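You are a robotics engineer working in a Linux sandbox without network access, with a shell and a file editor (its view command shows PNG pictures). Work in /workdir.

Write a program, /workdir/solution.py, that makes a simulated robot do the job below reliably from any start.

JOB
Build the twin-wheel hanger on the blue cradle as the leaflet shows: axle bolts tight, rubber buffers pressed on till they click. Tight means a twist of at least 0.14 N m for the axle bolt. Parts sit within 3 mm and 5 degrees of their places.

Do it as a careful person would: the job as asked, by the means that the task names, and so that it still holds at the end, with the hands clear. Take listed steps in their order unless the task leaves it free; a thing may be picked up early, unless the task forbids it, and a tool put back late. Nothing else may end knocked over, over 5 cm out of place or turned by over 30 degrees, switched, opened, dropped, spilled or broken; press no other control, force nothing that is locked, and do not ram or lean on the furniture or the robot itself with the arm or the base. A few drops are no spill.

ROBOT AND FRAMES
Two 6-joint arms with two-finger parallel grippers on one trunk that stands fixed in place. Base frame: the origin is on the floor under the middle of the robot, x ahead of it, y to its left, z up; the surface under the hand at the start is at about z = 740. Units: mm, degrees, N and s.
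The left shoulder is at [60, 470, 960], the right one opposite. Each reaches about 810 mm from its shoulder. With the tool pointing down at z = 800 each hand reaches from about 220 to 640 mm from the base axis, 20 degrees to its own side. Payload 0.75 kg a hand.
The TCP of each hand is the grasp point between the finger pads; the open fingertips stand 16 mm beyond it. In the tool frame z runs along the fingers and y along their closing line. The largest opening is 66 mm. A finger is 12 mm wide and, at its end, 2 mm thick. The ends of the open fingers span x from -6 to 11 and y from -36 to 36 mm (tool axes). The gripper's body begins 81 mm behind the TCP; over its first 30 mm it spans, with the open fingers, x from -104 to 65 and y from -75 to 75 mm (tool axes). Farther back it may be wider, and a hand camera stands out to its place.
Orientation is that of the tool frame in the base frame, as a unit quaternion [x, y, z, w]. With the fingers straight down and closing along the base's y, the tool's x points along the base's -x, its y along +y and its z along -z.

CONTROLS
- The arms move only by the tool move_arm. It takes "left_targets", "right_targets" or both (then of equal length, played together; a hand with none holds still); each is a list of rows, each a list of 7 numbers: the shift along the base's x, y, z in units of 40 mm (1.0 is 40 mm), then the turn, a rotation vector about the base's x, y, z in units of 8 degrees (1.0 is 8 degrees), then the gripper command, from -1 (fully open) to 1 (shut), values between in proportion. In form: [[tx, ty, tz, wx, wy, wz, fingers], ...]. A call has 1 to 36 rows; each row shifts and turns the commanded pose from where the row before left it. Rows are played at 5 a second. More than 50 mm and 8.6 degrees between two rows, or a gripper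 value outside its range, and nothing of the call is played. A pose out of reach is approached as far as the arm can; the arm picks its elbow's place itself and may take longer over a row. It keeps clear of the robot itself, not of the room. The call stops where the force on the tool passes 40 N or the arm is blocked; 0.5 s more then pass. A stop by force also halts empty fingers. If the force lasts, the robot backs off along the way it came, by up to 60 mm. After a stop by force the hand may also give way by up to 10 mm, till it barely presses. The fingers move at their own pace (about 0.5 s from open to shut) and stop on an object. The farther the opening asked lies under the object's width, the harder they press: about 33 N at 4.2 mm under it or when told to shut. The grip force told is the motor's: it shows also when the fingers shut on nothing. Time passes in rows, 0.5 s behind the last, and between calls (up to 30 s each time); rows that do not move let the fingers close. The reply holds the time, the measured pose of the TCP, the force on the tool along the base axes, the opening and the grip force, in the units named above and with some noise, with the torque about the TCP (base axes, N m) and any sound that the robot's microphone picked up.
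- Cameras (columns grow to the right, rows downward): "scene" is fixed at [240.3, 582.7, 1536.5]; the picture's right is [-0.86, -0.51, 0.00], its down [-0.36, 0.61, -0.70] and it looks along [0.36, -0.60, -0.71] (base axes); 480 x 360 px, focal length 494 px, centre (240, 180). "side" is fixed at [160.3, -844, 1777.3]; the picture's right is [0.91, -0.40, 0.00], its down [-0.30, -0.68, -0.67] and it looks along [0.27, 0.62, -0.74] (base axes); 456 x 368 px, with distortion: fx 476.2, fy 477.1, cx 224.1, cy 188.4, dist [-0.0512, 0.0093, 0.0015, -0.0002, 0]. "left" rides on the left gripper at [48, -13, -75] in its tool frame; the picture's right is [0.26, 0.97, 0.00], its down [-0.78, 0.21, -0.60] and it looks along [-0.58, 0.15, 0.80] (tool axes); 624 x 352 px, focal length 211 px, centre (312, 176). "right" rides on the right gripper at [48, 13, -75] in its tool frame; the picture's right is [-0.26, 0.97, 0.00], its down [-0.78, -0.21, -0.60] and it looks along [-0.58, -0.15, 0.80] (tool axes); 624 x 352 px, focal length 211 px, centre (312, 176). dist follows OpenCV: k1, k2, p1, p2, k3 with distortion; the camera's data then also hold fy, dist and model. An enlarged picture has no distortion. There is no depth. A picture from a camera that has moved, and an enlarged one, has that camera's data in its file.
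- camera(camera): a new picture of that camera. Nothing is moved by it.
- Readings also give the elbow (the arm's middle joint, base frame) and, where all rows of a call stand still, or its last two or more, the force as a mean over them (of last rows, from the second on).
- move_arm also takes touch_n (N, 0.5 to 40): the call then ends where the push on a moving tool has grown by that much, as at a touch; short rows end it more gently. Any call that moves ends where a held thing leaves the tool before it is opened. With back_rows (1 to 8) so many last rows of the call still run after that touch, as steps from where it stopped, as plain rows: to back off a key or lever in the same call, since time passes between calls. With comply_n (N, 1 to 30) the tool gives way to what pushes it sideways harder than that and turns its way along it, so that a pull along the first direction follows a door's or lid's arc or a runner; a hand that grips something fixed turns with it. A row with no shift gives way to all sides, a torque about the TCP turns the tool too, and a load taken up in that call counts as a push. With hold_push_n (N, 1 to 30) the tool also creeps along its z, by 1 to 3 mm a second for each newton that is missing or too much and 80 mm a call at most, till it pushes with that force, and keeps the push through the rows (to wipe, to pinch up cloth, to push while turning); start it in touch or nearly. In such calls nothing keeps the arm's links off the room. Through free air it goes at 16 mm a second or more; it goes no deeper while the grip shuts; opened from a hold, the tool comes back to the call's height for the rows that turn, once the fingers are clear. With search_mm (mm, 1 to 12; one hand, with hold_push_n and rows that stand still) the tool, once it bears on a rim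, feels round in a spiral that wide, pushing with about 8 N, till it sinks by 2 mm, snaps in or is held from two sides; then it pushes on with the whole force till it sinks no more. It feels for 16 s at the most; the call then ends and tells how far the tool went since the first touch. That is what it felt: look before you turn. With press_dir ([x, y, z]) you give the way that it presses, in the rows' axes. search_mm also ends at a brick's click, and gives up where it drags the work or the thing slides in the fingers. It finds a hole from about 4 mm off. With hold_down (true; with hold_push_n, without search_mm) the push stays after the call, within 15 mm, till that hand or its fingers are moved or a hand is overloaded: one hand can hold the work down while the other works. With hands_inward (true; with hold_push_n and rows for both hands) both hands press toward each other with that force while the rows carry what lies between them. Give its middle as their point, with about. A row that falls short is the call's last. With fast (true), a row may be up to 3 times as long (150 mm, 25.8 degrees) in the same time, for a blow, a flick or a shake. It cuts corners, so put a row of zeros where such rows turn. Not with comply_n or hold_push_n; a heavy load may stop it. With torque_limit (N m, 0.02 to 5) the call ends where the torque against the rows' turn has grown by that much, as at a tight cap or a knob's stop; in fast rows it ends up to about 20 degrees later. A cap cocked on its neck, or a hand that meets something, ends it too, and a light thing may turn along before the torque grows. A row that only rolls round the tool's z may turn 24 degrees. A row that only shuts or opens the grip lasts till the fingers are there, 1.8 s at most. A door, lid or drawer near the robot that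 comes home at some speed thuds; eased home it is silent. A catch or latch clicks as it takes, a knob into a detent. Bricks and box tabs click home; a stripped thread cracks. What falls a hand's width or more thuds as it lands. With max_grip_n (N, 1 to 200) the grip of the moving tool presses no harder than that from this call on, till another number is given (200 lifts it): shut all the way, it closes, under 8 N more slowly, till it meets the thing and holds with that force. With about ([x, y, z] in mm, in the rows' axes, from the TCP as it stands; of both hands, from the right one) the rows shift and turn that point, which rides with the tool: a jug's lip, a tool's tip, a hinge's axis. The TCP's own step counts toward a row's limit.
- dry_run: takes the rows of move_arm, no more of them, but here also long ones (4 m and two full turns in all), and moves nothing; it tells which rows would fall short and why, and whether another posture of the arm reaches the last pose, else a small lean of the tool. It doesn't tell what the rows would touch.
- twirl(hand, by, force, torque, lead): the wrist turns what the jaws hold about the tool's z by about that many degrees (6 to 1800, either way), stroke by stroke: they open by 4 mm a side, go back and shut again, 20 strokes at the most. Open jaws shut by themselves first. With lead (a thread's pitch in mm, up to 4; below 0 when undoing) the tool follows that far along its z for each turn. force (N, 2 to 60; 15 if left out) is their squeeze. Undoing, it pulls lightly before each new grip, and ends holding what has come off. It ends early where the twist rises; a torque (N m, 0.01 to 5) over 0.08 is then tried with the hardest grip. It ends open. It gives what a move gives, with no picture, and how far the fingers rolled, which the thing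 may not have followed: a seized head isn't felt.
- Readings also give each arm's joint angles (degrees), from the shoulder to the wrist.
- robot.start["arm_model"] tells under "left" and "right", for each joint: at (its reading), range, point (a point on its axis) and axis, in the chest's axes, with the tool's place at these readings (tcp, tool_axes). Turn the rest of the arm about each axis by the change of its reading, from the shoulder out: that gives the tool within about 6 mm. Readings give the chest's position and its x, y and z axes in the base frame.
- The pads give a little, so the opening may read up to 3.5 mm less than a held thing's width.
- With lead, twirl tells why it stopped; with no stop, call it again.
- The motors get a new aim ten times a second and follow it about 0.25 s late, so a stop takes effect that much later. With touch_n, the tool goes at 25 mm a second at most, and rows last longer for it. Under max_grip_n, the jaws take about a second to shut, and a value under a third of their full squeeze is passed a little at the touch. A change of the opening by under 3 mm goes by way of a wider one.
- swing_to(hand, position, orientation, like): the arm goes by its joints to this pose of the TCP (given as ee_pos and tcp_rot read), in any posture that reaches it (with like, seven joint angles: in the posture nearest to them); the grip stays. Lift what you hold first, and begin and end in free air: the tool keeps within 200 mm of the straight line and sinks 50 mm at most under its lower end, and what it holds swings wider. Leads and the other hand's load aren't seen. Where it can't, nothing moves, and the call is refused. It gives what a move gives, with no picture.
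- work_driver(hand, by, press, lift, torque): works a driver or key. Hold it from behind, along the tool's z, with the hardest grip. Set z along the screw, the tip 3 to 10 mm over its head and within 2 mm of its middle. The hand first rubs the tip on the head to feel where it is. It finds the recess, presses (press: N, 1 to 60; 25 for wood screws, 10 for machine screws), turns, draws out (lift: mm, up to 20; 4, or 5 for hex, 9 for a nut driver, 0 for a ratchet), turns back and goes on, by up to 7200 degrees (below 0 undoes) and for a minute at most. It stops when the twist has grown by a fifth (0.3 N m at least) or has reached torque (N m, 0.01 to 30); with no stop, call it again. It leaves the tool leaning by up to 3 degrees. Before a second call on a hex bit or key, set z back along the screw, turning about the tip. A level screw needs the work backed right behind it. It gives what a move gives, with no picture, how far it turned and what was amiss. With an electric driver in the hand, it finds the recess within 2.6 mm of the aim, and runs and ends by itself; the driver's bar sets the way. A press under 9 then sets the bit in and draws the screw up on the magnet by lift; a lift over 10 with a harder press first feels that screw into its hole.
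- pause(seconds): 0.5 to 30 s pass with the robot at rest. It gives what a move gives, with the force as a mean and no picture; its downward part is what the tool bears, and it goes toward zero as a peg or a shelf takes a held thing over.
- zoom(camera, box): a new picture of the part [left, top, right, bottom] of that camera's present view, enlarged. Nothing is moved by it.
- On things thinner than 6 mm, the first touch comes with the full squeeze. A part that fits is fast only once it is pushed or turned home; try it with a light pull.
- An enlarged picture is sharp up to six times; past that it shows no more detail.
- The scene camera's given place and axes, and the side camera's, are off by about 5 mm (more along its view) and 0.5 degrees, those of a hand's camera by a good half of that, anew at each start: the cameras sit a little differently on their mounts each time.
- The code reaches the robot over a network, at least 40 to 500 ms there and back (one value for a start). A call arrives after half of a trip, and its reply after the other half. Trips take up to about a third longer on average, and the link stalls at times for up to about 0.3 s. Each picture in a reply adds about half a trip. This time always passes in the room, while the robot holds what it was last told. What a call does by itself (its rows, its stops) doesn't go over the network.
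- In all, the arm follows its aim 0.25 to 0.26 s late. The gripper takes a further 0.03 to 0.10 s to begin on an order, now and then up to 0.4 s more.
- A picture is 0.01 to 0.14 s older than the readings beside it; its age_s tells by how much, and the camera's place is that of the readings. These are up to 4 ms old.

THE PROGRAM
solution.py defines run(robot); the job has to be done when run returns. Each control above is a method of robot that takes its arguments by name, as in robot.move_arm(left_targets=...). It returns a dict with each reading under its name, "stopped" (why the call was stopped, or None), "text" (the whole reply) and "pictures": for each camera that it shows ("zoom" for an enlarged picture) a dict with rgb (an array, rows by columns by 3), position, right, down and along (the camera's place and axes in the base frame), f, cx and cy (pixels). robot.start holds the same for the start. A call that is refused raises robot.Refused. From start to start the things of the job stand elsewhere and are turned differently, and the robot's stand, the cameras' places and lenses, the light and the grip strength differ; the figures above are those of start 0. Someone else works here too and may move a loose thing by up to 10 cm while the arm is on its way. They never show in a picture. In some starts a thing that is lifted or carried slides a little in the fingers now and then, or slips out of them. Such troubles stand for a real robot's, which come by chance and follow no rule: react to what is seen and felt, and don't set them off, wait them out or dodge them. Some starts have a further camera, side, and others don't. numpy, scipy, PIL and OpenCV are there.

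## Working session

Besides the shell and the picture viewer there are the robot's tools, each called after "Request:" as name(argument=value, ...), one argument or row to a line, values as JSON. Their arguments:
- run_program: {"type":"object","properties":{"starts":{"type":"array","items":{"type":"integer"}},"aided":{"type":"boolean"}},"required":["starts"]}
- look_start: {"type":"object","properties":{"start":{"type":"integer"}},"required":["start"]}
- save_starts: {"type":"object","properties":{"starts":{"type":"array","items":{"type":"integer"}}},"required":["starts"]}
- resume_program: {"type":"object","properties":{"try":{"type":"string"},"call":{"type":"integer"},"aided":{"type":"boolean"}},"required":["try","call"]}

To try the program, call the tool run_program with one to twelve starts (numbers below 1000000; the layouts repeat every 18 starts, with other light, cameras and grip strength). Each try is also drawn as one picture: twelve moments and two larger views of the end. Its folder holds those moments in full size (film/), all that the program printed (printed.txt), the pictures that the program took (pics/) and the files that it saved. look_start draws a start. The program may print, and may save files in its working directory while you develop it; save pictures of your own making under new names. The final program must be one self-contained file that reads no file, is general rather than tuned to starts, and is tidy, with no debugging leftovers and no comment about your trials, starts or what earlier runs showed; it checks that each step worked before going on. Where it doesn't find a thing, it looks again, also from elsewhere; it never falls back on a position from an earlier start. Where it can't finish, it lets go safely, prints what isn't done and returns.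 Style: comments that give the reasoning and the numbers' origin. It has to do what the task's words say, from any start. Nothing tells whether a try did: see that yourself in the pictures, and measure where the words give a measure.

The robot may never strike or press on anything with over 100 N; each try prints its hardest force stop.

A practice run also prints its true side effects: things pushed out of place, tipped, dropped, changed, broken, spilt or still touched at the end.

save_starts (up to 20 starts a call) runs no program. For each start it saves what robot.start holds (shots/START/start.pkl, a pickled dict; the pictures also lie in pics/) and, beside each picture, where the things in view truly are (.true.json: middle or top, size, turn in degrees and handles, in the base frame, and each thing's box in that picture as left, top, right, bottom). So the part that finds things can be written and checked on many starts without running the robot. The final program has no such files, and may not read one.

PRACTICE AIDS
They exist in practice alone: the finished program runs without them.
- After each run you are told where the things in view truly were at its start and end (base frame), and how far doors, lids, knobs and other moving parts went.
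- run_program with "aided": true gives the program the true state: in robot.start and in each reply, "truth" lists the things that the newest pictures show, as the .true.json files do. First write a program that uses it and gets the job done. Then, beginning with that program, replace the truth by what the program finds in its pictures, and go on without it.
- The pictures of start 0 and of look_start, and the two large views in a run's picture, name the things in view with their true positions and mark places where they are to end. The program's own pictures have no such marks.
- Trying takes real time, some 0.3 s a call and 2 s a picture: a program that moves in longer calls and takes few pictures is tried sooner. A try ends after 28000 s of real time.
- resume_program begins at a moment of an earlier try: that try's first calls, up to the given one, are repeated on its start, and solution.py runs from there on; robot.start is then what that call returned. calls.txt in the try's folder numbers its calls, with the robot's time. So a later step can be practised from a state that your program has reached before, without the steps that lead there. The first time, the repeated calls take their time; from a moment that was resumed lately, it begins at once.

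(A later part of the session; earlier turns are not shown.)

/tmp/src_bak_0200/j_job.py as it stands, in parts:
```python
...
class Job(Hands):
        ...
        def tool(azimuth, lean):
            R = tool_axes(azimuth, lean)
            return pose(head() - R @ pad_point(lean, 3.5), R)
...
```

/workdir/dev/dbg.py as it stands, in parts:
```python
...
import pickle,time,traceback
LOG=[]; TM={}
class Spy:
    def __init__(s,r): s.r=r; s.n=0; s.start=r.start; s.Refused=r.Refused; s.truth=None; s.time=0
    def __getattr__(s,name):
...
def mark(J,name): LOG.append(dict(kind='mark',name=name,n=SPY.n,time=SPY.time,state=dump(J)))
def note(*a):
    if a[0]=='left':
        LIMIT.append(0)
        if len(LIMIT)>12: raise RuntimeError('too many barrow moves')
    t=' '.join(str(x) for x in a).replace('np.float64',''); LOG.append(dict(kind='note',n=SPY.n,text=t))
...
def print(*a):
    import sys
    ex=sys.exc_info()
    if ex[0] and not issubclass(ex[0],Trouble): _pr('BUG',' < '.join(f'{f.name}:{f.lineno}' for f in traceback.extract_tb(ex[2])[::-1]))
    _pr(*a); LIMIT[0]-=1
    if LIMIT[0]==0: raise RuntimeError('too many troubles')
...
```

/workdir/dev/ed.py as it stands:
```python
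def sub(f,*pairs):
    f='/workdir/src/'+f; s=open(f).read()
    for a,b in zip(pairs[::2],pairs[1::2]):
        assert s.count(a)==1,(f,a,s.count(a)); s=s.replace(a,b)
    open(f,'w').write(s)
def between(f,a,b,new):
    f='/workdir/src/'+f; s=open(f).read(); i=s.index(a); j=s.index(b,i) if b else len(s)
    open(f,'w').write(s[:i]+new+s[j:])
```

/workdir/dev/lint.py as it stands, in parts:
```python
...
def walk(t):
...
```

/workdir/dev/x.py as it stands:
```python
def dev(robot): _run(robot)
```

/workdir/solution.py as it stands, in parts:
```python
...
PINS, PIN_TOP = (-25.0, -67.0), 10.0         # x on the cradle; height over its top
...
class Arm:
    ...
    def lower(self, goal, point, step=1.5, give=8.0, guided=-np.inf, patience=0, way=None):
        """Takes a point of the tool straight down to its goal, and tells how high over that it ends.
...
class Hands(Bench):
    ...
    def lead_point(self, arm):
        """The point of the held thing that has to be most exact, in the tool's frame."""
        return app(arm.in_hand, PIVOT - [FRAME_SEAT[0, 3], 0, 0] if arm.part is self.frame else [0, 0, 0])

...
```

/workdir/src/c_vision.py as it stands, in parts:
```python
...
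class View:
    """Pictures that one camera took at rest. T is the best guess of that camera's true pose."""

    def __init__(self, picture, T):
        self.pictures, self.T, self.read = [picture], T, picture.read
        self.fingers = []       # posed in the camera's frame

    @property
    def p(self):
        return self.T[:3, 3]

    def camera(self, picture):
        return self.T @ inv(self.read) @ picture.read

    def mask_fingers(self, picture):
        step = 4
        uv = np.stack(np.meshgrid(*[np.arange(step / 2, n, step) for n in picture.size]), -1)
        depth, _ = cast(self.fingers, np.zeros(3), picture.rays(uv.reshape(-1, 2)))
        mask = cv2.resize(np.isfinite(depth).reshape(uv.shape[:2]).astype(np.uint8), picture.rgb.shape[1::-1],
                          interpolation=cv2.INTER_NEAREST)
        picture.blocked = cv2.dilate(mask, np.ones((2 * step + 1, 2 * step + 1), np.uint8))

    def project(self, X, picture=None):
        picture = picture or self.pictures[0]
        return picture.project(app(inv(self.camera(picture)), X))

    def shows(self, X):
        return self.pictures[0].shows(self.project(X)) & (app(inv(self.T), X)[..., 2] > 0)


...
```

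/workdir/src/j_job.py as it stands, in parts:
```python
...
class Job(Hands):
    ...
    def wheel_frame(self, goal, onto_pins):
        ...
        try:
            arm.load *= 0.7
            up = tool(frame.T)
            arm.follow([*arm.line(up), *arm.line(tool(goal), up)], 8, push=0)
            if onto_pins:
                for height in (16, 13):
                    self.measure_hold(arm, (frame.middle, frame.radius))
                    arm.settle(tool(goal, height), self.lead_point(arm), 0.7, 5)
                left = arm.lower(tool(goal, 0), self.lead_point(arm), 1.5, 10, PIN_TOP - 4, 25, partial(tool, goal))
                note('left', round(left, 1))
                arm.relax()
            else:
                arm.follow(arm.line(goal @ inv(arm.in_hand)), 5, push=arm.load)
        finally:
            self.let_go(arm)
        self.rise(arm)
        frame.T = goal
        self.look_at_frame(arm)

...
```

```bash
cd /workdir && sed -n 1,40p src/d_things.py; sed -n 106,120p src/d_things.py; cat src/f_find.py; cat dev/build.py; grep -n "note(\|mark(" src/*.py | cut -c1-150
```

```text
# ----------------------------------------------------------------------------------------------
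# The things of the job. Sizes were measured in enlarged pictures; each origin is on the underside.
# ----------------------------------------------------------------------------------------------

BENCH = 740.0
CRADLE_TOP, REST_TOP = 16.0, 12.0
PINS, PIN_TOP = (-25.0, -67.0), 10.0         # x on the cradle; height over its top
FRAME_SEAT = pose([45.0, 0, CRADLE_TOP])    # the frame's origin (middle of its crossbar) on the cradle
PLATE, FORK_UNDER, FORK_TOP, STUD_TOP = 4.0, 24.0, 27.5, 17.0
AXLE_Y, STUD_Y = 50.0, 106.0
FRAME_WEIGHT_AT = (-12.0, 0.0)              # from the sizes of its plates
SIDES = dict(left=1, right=-1)
# The height of each part's underside over the frame's when it is home.
SEATS = dict(wheel=PLATE, bush=PLATE, washer=PLATE + 27, bolt=PLATE + 29 - 30.5, buffer=PLATE)
THREAD, PITCH = 3.5, 1.2                    # a loose bolt stands this high over its seat, and is tight after three turns
SLIDE = 48.0                                # so far from its axle, a wheel is clear of the fork


def make_cradle():
    z = CRADLE_TOP
    shapes = [box(-89.7, 89.7, -121.8, 121.8, 0.5, z, 'blue')]
    shapes += [box(-40, 21, s * 21.1, s * 79.2, z + 0.5, z + PLATE + 0.3, 'wood') for s in (1, -1)]
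    shapes += [Cylinder(x, 0, 2.8, z + PIN_TOP - 0.1, z + PIN_TOP, 'steel', (False, True)) for x in PINS]
    return Body('cradle', shapes, [Cylinder(x, 0, 4.8, z, z + PIN_TOP - 3, 'steel') for x in PINS])


def make_frame():
    shapes = [box(-22, 22, -118, 118, 0, PLATE, 'dark'), box(-130, -22, -18, 18, 0, PLATE, 'dark')]
    shapes += [Spot(x - FRAME_SEAT[0, 3], 0, 5.9, PLATE, 'steel') for x in PINS]
    for s in (1, -1):
        y0, y1 = s * AXLE_Y - 13, s * AXLE_Y + 13
        shapes += [box(-12.8, 32.7, y0, y1, FORK_UNDER, FORK_TOP, 'dark', True), box(29, 32.7, y0, y1, 0, FORK_UNDER, 'dark'),
                   box(22, 29, y0, y1, 0, PLATE, 'dark'), Spot(0, s * AXLE_Y, 7.55, FORK_TOP, 'steel'),
                   Spot(0, s * AXLE_Y, 4.5, PLATE, 'hole'), Cylinder(0, s * STUD_Y, 3, PLATE, STUD_TOP - 1, 'steel')]
    frame = Body('frame', shapes)
    frame.centre, frame.radius = np.array([-40, 0, 10]), 110
    frame.corners = np.array([(x, s * y, 0) for x, y in ((-130, 18), (-22, 118), (22, 118), (33, 63)) for s in (1, -1)])
    frame.underside = np.array([(x, y, 0) for x0, x1, half in ((-22, 22, 118), (-130, -22, 18))

# Cross-sections of a finger in the tool's frame: z, then x from and to, and y from and to, counted from
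# half the opening. The first two span its wedge, whose inner face falls back by 4.6 degrees.
TIP_Z, TIP_X = 16.0, (-2.2, 7.7)
FINGER_WEDGE = [(TIP_Z, *TIP_X, 0.15, 1.8), (-58, -25.7, 23.3, 6.15, 31.8)]
FINGER_ROOT = [(-40, -21, 21, 4, 26), (-47, -23, 27, 4, 28), (-53, -25, 30, 4, 30), (-80, -25, 30, 4, 38)]


def make_fingers(opening, tool):
    def hull(sections, side):
        return Hull([(x, side * y, z) for z, x0, x1, y0, y1 in sections for x in (x0, x1) for y in (y0, y1)], 'black')
    return [Body('finger', [hull(FINGER_WEDGE, s)], [hull(FINGER_ROOT, s)], tool @ pose([0, s * opening / 2, 0])) for s in (1, -1)]


# ----------------------------------------------------------------------------------------------
# Finding things: patches of the right colour and shape in a map of the bench give first guesses
# ----------------------------------------------------------------------------------------------

CELL = 3.0
GRID = np.stack(np.meshgrid(np.arange(200, 800, CELL), np.arange(-600, 600, CELL), [0.0], indexing='ij'), -1)[:, :, 0]


def ramp(x, zero, one):
    return np.clip((x - zero) / (one - zero), 0, 1)


def bench_map(view, z):
    """The view's tones as if everything lay at this height, and where it shows the bench at all."""
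    picture = view.pictures[0]
    return picture.sample(picture.tones, view.project(GRID + z * UP)), view.shows(GRID + z * UP)


def likeness(t, material):
    """From 0 to 1, how much tones (taken against the bench's grey) look like a material."""
    light, warm, purple = np.moveaxis(t, -1, 0)
    plain = ramp(abs(warm), 0.45, 0.3)
    return dict(blue=ramp(warm, -0.25, -0.5), dark=ramp(light - 2 * purple, -0.15, -0.45) * plain,
                white=ramp(light, 0.15, 0.3) * plain, zinc=ramp(light, -0.05, 0.15) * ramp(abs(warm), 0.3, 0.15),
                wood=ramp(warm, 0.25, 0.4) * ramp(warm, 1.3, 1.05), red=ramp(purple, 0.4, 0.8) * ramp(warm, 0.4, 0.8),
                brass=ramp(purple, -0.2, -0.4) * ramp(warm, 0.15, 0.3))[material]


def footprint(body, yaw):
    """A template: positive where the body shows its main material from above, negative in a band round it."""
    reach, band = (15, 7) if isinstance(body, Part) else (50, 9)
    xy = np.stack(np.meshgrid(*[np.arange(-reach, reach + 1) * CELL] * 2, [0.0], indexing='ij'), -1).reshape(-1, 3)
    eye = 1e5 * UP
    depth, seen = cast([Body('', body.shapes, body.hiding, pose(R=rz(yaw)))], eye, unit(xy - eye))
    inside = (seen == body.shapes[0].material).reshape(2 * reach + 1, -1)
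    covered = np.isfinite(depth).reshape(inside.shape).astype(np.uint8)
    around = cv2.dilate(covered, np.ones((band, band))) > covered
    return np.float32(inside / inside.sum() - around / around.sum())


def open_map(view, z, known):
    """Tones against the bench's grey, and the cells that are in view and not taken by known things."""
    t, seen = bench_map(view, z)
    taken = np.zeros(seen.shape, np.uint8)
    taken[seen] = cast(known, view.p, unit(GRID[seen] + z * UP - view.p))[0] < np.inf
    return t - view.grey, seen & (cv2.dilate(taken, np.ones((3, 3))) == 0)


def apart(found, distance):
    """The best of the scored places, best first, less those that lie near a better one."""
    best = []
    for guess in sorted(found, key=lambda g: -g[0]):
        if all(norm(guess[1] - other[1]) > distance for other in best):
            best.append(guess)
    return best


def votes(view, body, z, known):
    """For each cell 0.5 if it shows the body's main material, -0.5 if it doesn't, and 0 if it is hidden."""
    t, free = open_map(view, z, known)
    return np.float32((likeness(t, list(COLOURS)[body.shapes[0].material]) - 0.5) * free)


def best_places(vote, templates, z, least):
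    """Where the templates, one for each yaw, collect the most votes: score (1 at best), place and yaw."""
    scores = np.array([cv2.filter2D(vote, -1, template, borderType=cv2.BORDER_CONSTANT) for template in templates.values()])
    score = scores.max(0)
    tops = np.argwhere((score == cv2.dilate(score, np.ones((9, 9)))) & (score > least))
    return apart([(score[i, j], GRID[i, j] + z * UP, list(templates)[scores[:, i, j].argmax()]) for i, j in tops], 20)


def matches(view, body, z, yaws, known):
    return best_places(votes(view, body, z, known), {yaw: footprint(body, yaw) for yaw in yaws}, z, 0.35)


def specks(view, known):
    """Steel has no colour of its own. It shows as a speck of light and dark, as big as a bolt, on plain bench."""
    z = BENCH + 8
    t, free = open_map(view, z, known)
    around = cv2.medianBlur(np.uint8(np.clip(128 + 80 * t[..., 0], 0, 255)), 15) / 80 - 1.6
    free &= (abs(t[..., 1]) < 0.4) & (norm(GRID[..., :2] - view.p[:2], axis=-1) < 1.3 * (view.p[2] - z))
    contrast, found = abs(t[..., 0] - around) * free, []
    for level in (0.07, 0.11, 0.17, 0.25):
        mask = cv2.morphologyEx(np.uint8(contrast > level), cv2.MORPH_CLOSE, np.ones((3, 3)))
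        mask = cv2.morphologyEx(mask, cv2.MORPH_OPEN, np.ones((2, 2)))
        for contour in cv2.findContours(cv2.dilate(mask, np.ones((3, 3))), cv2.RETR_EXTERNAL, cv2.CHAIN_APPROX_NONE)[0]:
            (j, i), size, _ = cv2.minAreaRect(contour)
            width, length = (np.sort(size) - 1) * CELL
            speck = cv2.drawContours(np.zeros_like(mask), [contour], 0, 1, -1)
            ring = (cv2.dilate(speck, np.ones((7, 7))) > speck) & free
            if 28 < length < 62 and 9 < width < 38 and ring.any() and -0.6 < np.median(t[ring, 0]) < 0.3:
                alone = 1 - np.sqrt((contrast[ring] ** 2).mean() / (contrast[speck & mask > 0] ** 2).mean())
                found.append((alone * np.exp(-((length - 44) / 14) ** 2 - ((width - 22) / 12) ** 2), GRID[round(i), round(j)] + z * UP, 0))
    return apart([guess for guess in found if guess[0] > 0.15], 25)


def strays(view, known):
    """On the cradle, the frame or the board, a bolt or a washer shows as a patch that lacks their colour."""
    z = BENCH + 22
    t, seen = bench_map(view, z)
    expected = np.full(seen.shape, -1)
    expected[seen] = cast(known, view.p, unit(GRID[seen] + z * UP - view.p))[1]
    odd = seen.copy()
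    for name, material in MATERIAL.items():
        near = cv2.dilate(np.uint8(expected == material), np.ones((3, 3))) > 0
        odd &= ~(near & (likeness(t - view.grey, name) > 0.4 if name in ('blue', 'wood', 'dark') else True))
    _, _, boxes, middles = cv2.connectedComponentsWithStats(cv2.morphologyEx(np.uint8(odd), cv2.MORPH_OPEN, np.ones((2, 2))))
    return [(0.5, GRID[0, 0] + [CELL * (i - 0.5), CELL * (j - 0.5), z], 0)
            for area, (j, i) in zip(boxes[:, 4] * CELL ** 2, middles) if 70 < area < 1200]


def has_colour(view, part, known):
    """Tells if what shows of a part has its colour. The outline is not enough: a bush's flange has that of a washer."""
    def tone(points):
        return np.median(picture.sample(picture.tones, view.project(points, picture)[None])[0] - view.grey, axis=0)

    picture, steps = view.pictures[-1], np.linspace(-part.radius, part.radius, 21)
    X = part.middle + np.array(list(product(steps, steps, [0]))) @ turn_onto(UP, view.p - part.middle).T
    rays, uv = unit(X - view.p), view.project(X, picture)
    depth, material = cast([part], view.p, rays)
    seen = picture.shows(uv) & (material == part.shapes[0].material) & (depth < cast([b for b in known if b is not part], view.p, rays)[0] + 2)
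    if seen.sum() < 10 or part.name == 'bolt':      # steel mirrors any colour
        return True
    light, warm, purple = tone(X[seen])
    if part.name == 'bush' and light + view.grey[0] > np.log(235):      # glare leaves only a trace of yellow
        return purple + max(view.grey[2], 0) < -0.08
    if part.name == 'buffer' and angle(view.p - part.middle, part.T[:3, 2]) < 65:       # a dark middle is the hole in its other end
        middle, ring = (tone(app(part.T, circle(part.height * UP, radius, 1)[0]))[0] for radius in (1.5, 5.7))
        return purple > 0.4 and ring - middle < 0.25
    mirrors = part.name == 'washer' and angle(part.T[:3, 2], UP) > 15       # what stands beside it
    return dict(bush=purple < -0.25, buffer=purple > 0.4).get(part.name, abs(purple) < 0.2 and (abs(warm) < 0.33 or mirrors))


def match_bolt(view, place, known):
    """The poses of a bolt that lies on the bench near a place that look most like the picture, each with its correlation.

    A bolt's outline is faint against the bench, but its shading is steady: bright steel is the lighter, the
    higher the ray points that it mirrors. That is drawn for each heading and slid over the picture. A match
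    counts for less where the bench round it is not plain, as at the leaflet's edge."""
    bolt, picture, step, half = Part('bolt'), view.pictures[-1], 0.8, 38
    X = place + np.stack(np.meshgrid(*[np.arange(-70, 71) * step] * 2, [0.0]), -1)[:, :, 0] @ turn_onto(UP, view.p - place).T
    rays, uv = unit(X - view.p), view.project(X, picture)
    t = picture.sample(cv2.GaussianBlur(picture.tones, (0, 0), 0.4 * step * picture.f / norm(view.p - place)), uv) - view.grey

    def grown(mask, mm):
        return cv2.distanceTransform(np.uint8(~mask), cv2.DIST_L2, 3) * step <= mm

    def detail(image, valid):
        blurred = [cv2.GaussianBlur(np.float32(x), (0, 0), 4 / step) for x in (image * valid, valid)]
        return np.float32(np.clip(image - blurred[0] / (blurred[1] + 1e-3), -0.4, 0.4) * valid)

    others = np.isfinite(cast(known, view.p, rays.reshape(-1, 3))[0]).reshape(uv.shape[:2])
    plain = picture.shows(uv) & ~grown(others, 1.5) & ~grown(abs(t[..., 1]) > 0.45, 1)
    seen, rough = detail(t[..., 0], plain), np.hypot(*np.gradient(t[..., 0])) ** 2 * plain * ~grown(~plain, 1)
    found, middle = [], rays[70 - half:71 + half, 70 - half:71 + half]
    for yaw in range(0, 360, 10):
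        bolt.T = pose([*place[:2], BENCH]) @ bolt.resting(80, yaw)
        depth = cast([bolt], view.p, middle.reshape(-1, 3))[0].reshape(middle.shape[:2])
        own = np.isfinite(depth)
        normals = unit(np.cross(*np.gradient(middle * np.where(own, depth, depth[own].max())[..., None], axis=(0, 1))))
        mirrored = middle[..., 2] - 2 * (middle * normals).sum(-1) * normals[..., 2]
        drawn = np.where(own, 0.28 * mirrored - 0.2 + 0.6 * np.maximum(mirrored, 0) ** 4, -0.15 * grown(own, 2.5))
        window = np.float32(grown(own, 9))
        drawn = detail(cv2.GaussianBlur(drawn, (0, 0), 0.6), np.ones_like(own))
        slide = lambda image, template: cv2.matchTemplate(image, template, cv2.TM_CCORR)
        score = slide(seen, drawn) / np.sqrt((slide(seen ** 2, window) + 1) * (drawn ** 2).sum())
        i, j = np.unravel_index(score.argmax(), score.shape)
        ray, there = rays[i + half, j + half], np.s_[i:i + 2 * half + 1, j:j + 2 * half + 1]
        inside, around = (rough[there][mask].sum() / (plain[there][mask].sum() + 1) for mask in (own, grown(own, 16) & ~grown(own, 5)))
        clutter = np.clip(np.sqrt(around / (inside + 1e-6)), 0.15, 0.7) - 0.15
        found.append((score[i, j] - 0.6 * clutter, pose(view.p + ray * (place[2] - view.p[2]) / ray[2] - place) @ bolt.T))
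    tops = [this for i, this in enumerate(found) if this[0] >= max(found[i - 1][0], found[(i + 1) % len(found)][0], 0.15)]
    return sorted(tops, key=lambda top: -top[0])[:4]


def match_outline(view, part, places, reach, known):
    """Poses of a part within reach of some places, leaning any way, each with how much of its outline lies on
    edges that the known things don't explain.

    The outline is drawn for each tilt against the line of sight, turned in steps and slid over the picture."""
    picture, step = copy(view.pictures[-1]), 0.8
    picture.blocked = picture.blocked.copy()
    distance = np.mean([norm(view.p - place) for place in places])
    for u, v in np.vstack([Edges(view, picture, body, known, 2).uv for body in known]).astype(int).tolist():
        cv2.circle(picture.blocked, (u, v), round(1.2 * picture.f / distance) + 1, 1, -1)
    slide, margin = int(reach / step), int(part.radius * 1.4 / step)
    steps = np.arange(-slide - margin, slide + margin + 1) * step
    planes = [pose(place, turn_onto(UP, view.p - place)) for place in places]
    smooth = cv2.GaussianBlur(picture.tones * np.float32([1, 0.5, 0.5]), (0, 0), 0.4 * step * picture.f / distance)
    edges = []      # for each place and each of eight directions, how clear an edge runs that way
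    for plane in planes:
        uv = view.project(app(plane, np.stack(np.meshgrid(steps, steps, [0.0]), -1)[:, :, 0]), picture)
        dy, dx = np.gradient(picture.sample(smooth, uv), axis=(0, 1))
        across = np.array([abs(dy * np.cos(a) - dx * np.sin(a)).max(-1) for a in np.arange(8) * np.pi / 8])
        clear = across ** 2 / (across ** 2 + 0.04 ** 2) * (across / (across.max(0) + 1e-6)) ** 6 * picture.shows(uv)
        clear = [cv2.dilate(np.float32(c), np.ones((3, 3))) for c in clear]
        edges.append([c - 0.5 * cv2.GaussianBlur(c, (0, 0), 5 / step) for c in clear])      # clutter has edges everywhere
    edges, found, eye, n = np.int16(200 * np.array(edges)), [], distance * UP, 2 * slide + 1
    for tilt, spin in product(range(0, 70, 11) if part.name in ('wheel', 'washer') else range(0, 181, 15), (0, 30) if part.name == 'bolt' else [0]):
        drawn = Body('', part.shapes, part.hiding, pose(R=ry(tilt) @ rz(spin)) @ pose(-part.centre))
        X, D, _ = drawn.outline(eye, 3)
        seen = cast([drawn], eye, unit(X - eye))[0] > norm(X - eye, axis=1) - 1
        X, runs = X[seen] * distance / (distance - X[seen, 2:]), np.degrees(np.arctan2(D[seen, 1], D[seen, 0]))
        for turn in np.linspace(0, 360, max(round(2.4 * part.radius * np.sin(tilt * RAD)), 1), endpoint=False):
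            cells = np.clip(np.rint(X @ rz(turn)[:2].T / step).astype(int) + margin, 0, 2 * margin)
            score = sum(edges[:, way, i:i + n, j:j + n] for (j, i), way in zip(cells, np.rint((runs + turn) / 22.5).astype(int) % 8))
            k, i, j = np.unravel_index(score.argmax(), score.shape)
            found.append((score.max() / 200 / (len(X) + 10), planes[k] @ pose([(j - slide) * step, (i - slide) * step, 0], rz(turn)) @ drawn.T))
    return sorted(found, key=lambda pair: -pair[0])[:120]
import sys,glob
parts=[open(f).read() for f in sorted(glob.glob('/workdir/src/[a-z]_*.py'))]+[open('/workdir/dev/'+f).read() for f in sys.argv[1:]]
open('/workdir/solution.py','w').write(''.join(parts))
compile(''.join(parts),'s','exec')
src/h_bench.py:297:        note('identify', name, place, round(score, 2), *([part.middle, round(angle(part.T[:3, 2], UP))] if score else []))
src/i_hands.py:153:                note('wider')
src/i_hands.py:156:            note('short', round(arm.T[2, 3] - goal[2, 3], 1))
src/i_hands.py:206:            note(thing.name, arm and arm.side[0], key, round(cost, 1), 'stage' * (stage is not None))
src/i_hands.py:301:            note('peck', arm.part.name, round(left, 1), pose_error(goal, arm.T, point)[:2], round(arm.width - width, 1))
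src/j_job.py:38:        note(thing.name, 'off', thing.p - seat()[:3, 3])
src/j_job.py:65:            note('frame', frame.p - seat[:3, 3], rotvec(frame.T[:3, :3]), at_pins)
src/j_job.py:118:                    note('shift', x, y, turn, gap)
src/j_job.py:137:        note('lift', arm.side[0], round(angle(grip[:3, 2], -UP)))
src/j_job.py:154:            note('hold', pose_error(inv(arm.in_hand), grip, TIP))
src/j_job.py:187:        note('wheel', arm.side[0], key, round(cost, 1))
src/j_job.py:199:                note('left', round(left, 1))
src/j_job.py:240:                note('bush left', round(left, 1))
src/j_job.py:295:        note('bolt in', bolt.p - loose()[:3, 3])
src/j_job.py:319:            note('stands', round(share, 2), bolt.p - seat[:3, 3])
src/j_job.py:336:        note('turn', arm.side[0], lean, first, round(cost, 1))
src/j_job.py:369:                    note('tight', stroke, arm.width, idle, twists[-5:], arm.squeeze)
src/j_job.py:407:                note('buffer', arm.clicked, push, buffer.p - seat()[:3, 3])
src/j_job.py:418:            note('yaw', heading(self.frame.T[:, 0]))
src/j_job.py:437:                mark(self, words)
```

```bash
cd /workdir && grep -n "\.moved" src/*.py; python3 - <<'EOF'
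exec(open('/workdir/dev/ed.py').read())
sub('c_vision.py','''    @property
    def moved(self):
        return self.root @ self.steps

''','')
sub('j_job.py','''                left = arm.lower(tool(goal, 0), self.lead_point(arm), 1.5, 10, PIN_TOP - 4, 25, partial(tool, goal))
                note('left', round(left, 1))
''','''                arm.lower(tool(goal, 0), self.lead_point(arm), 1.5, 10, PIN_TOP - 4, 25, partial(tool, goal))
                note('left', round(frame.p[2] - goal[2, 3], 1))
''')
s=open('/workdir/dev/dbg.py').read()
s=s.replace("LOG=[]; TM={}\n","LOG=[]; TM={}\nFreedom.moved=property(lambda s:s.root@s.steps)\n")
open('/workdir/dev/dbg.py','w').write(s)
EOF
cat > dev/head.txt <<'EOF'
"""Builds the twin-wheel hanger on the blue cradle, in the leaflet's order: the frame onto the two pins, a wheel
into each fork, the bushes, the washers, the axle bolts (tight) and the rubber buffers (till they click).

The arms are soft and their readings are off by more than the parts' play, so everything is measured with the
hands' cameras: outlines of known shapes are fitted to the edges in enlarged pictures. The cradle never moves and
serves as the reference, for the parts and for the arms themselves. The last millimetres go by feel.

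Each step ends with a check. A step that goes wrong raises Trouble; the hands are then taken clear, what is lost
is looked for, and the step is tried again.
"""

EOF
cat > dev/final.py <<'EOF'
import glob,re
s=''.join(open(f).read() for f in sorted(glob.glob('/workdir/src/[a-z]_*.py')))
s=open('/workdir/dev/head.txt').read()+''.join(l for l in s.splitlines(True) if not re.match(r'\s*(note|mark)\(',l))
compile(s,'s','exec'); assert 'note(' not in s and 'mark(' not in s
open('/workdir/solution.py','w').write(s)
EOF
python3 dev/final.py && wc solution.py && python3 dev/lint.py | awk '{print $2"@"$4}' | tr '\n' ' '; echo; awk '{ if (length($0)>150) n++ } END {print n " lines over 150"}' solution.py; awk '{ if (length($0)>120) n++ } END {print n " lines over 120"}' solution.py; cat dev/lint.py
```

```text
  2405  17305 132460 solution.py
step@outline front@outline step@outline local@outline freedoms@stacked e@stacked good@fit owner@fit x@make_board z@make_board across_flats@hexagon z@hexagon opening@make_fingers tool@make_fingers hull@make_fingers side@hull vote@best_places z@best_places dy@match_outline dx@match_outline opening@hand_points y0@hand_points y1@hand_points point@placed pad@placed skews@placed without@gap arms@reaches keys@reaches robot@__init__ a@travel b@travel fold@travel arms@lookouts without@floor ways@stages cost@fetch name@__init__ side@__init__ drag@ways globals@ methods@ attrs@ 
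1 lines over 150
98 lines over 120
import ast,sys,builtins,symtable
src=open(sys.argv[1] if len(sys.argv)>1 else '/workdir/solution.py').read()
top=symtable.symtable(src,'s','exec'); G={s.get_name() for s in top.get_symbols() if s.is_assigned() or s.is_imported() or s.is_namespace()}|set(dir(builtins))
used=set()
def walk(t):
    for s in t.get_symbols():
        if s.is_referenced() and (s.is_global() or t is top): used.add(s.get_name())
        if s.is_global() and s.is_referenced() and not s.is_assigned() and s.get_name() not in G: print('undefined',s.get_name(),'in',t.get_name(),t.get_lineno())
    if t.get_type()=='function':
        def refd(t,n): return any((s.get_name()==n and s.is_referenced()) for s in t.get_symbols()) or any(refd(c,n) for c in t.get_children())
        for s in t.get_symbols():
            if s.is_local() and s.get_name() not in('_','self','.0') and not refd(t,s.get_name()): print('unused',s.get_name(),'in',t.get_name(),t.get_lineno())
    for c in t.get_children(): walk(c)
walk(top)
print('unused globals',sorted(n for n in G-set(dir(builtins))-used if n!='run'))
tree=ast.parse(src); attrs={n.attr for n in ast.walk(tree) if isinstance(n,ast.Attribute) and isinstance(n.ctx,ast.Load)}
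print('unused methods',[f.name for c in tree.body if isinstance(c,ast.ClassDef) for f in c.body if isinstance(f,ast.FunctionDef) and f.name not in attrs and not f.name.startswith('__')])
print('unused attrs',sorted({n.attr for n in ast.walk(tree) if isinstance(n,ast.Attribute) and isinstance(n.ctx,ast.Store)}-attrs))
```

```bash
cd /workdir && cat > dev/lint2.py <<'EOF'
import ast
tree=ast.parse(open('/workdir/solution.py').read())
for f in ast.walk(tree):
    if isinstance(f,ast.FunctionDef):
        st={n.id for n in ast.walk(f) if isinstance(n,ast.Name) and isinstance(n.ctx,ast.Store)}|{a.arg for a in f.args.args}
        ld={n.id for n in ast.walk(f) if isinstance(n,ast.Name) and isinstance(n.ctx,ast.Load)}
        u=st-ld-{'_','self'}
        if u: print(f.name,f.lineno,u)
ld={n.id for n in ast.walk(tree) if isinstance(n,ast.Name) and isinstance(n.ctx,ast.Load)}
top={n.id for s in tree.body if isinstance(s,ast.Assign) for n in ast.walk(s) if isinstance(n,ast.Name) and isinstance(n.ctx,ast.Store)}|{s.name for s in tree.body if isinstance(s,(ast.FunctionDef,ast.ClassDef))}|{a.asname or a.name for s in tree.body if isinstance(s,(ast.Import,ast.ImportFrom)) for a in s.names}
print('unused top',top-ld)
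EOF
python3 dev/lint2.py; python3 dev/lint.py | grep -E "undefined|globals|methods|attrs"; python3 dev/build.py dbg.py x.py
```

```text
fetch 1804 {'cost'}
unused top set()
unused globals []
unused methods []
unused attrs []
```

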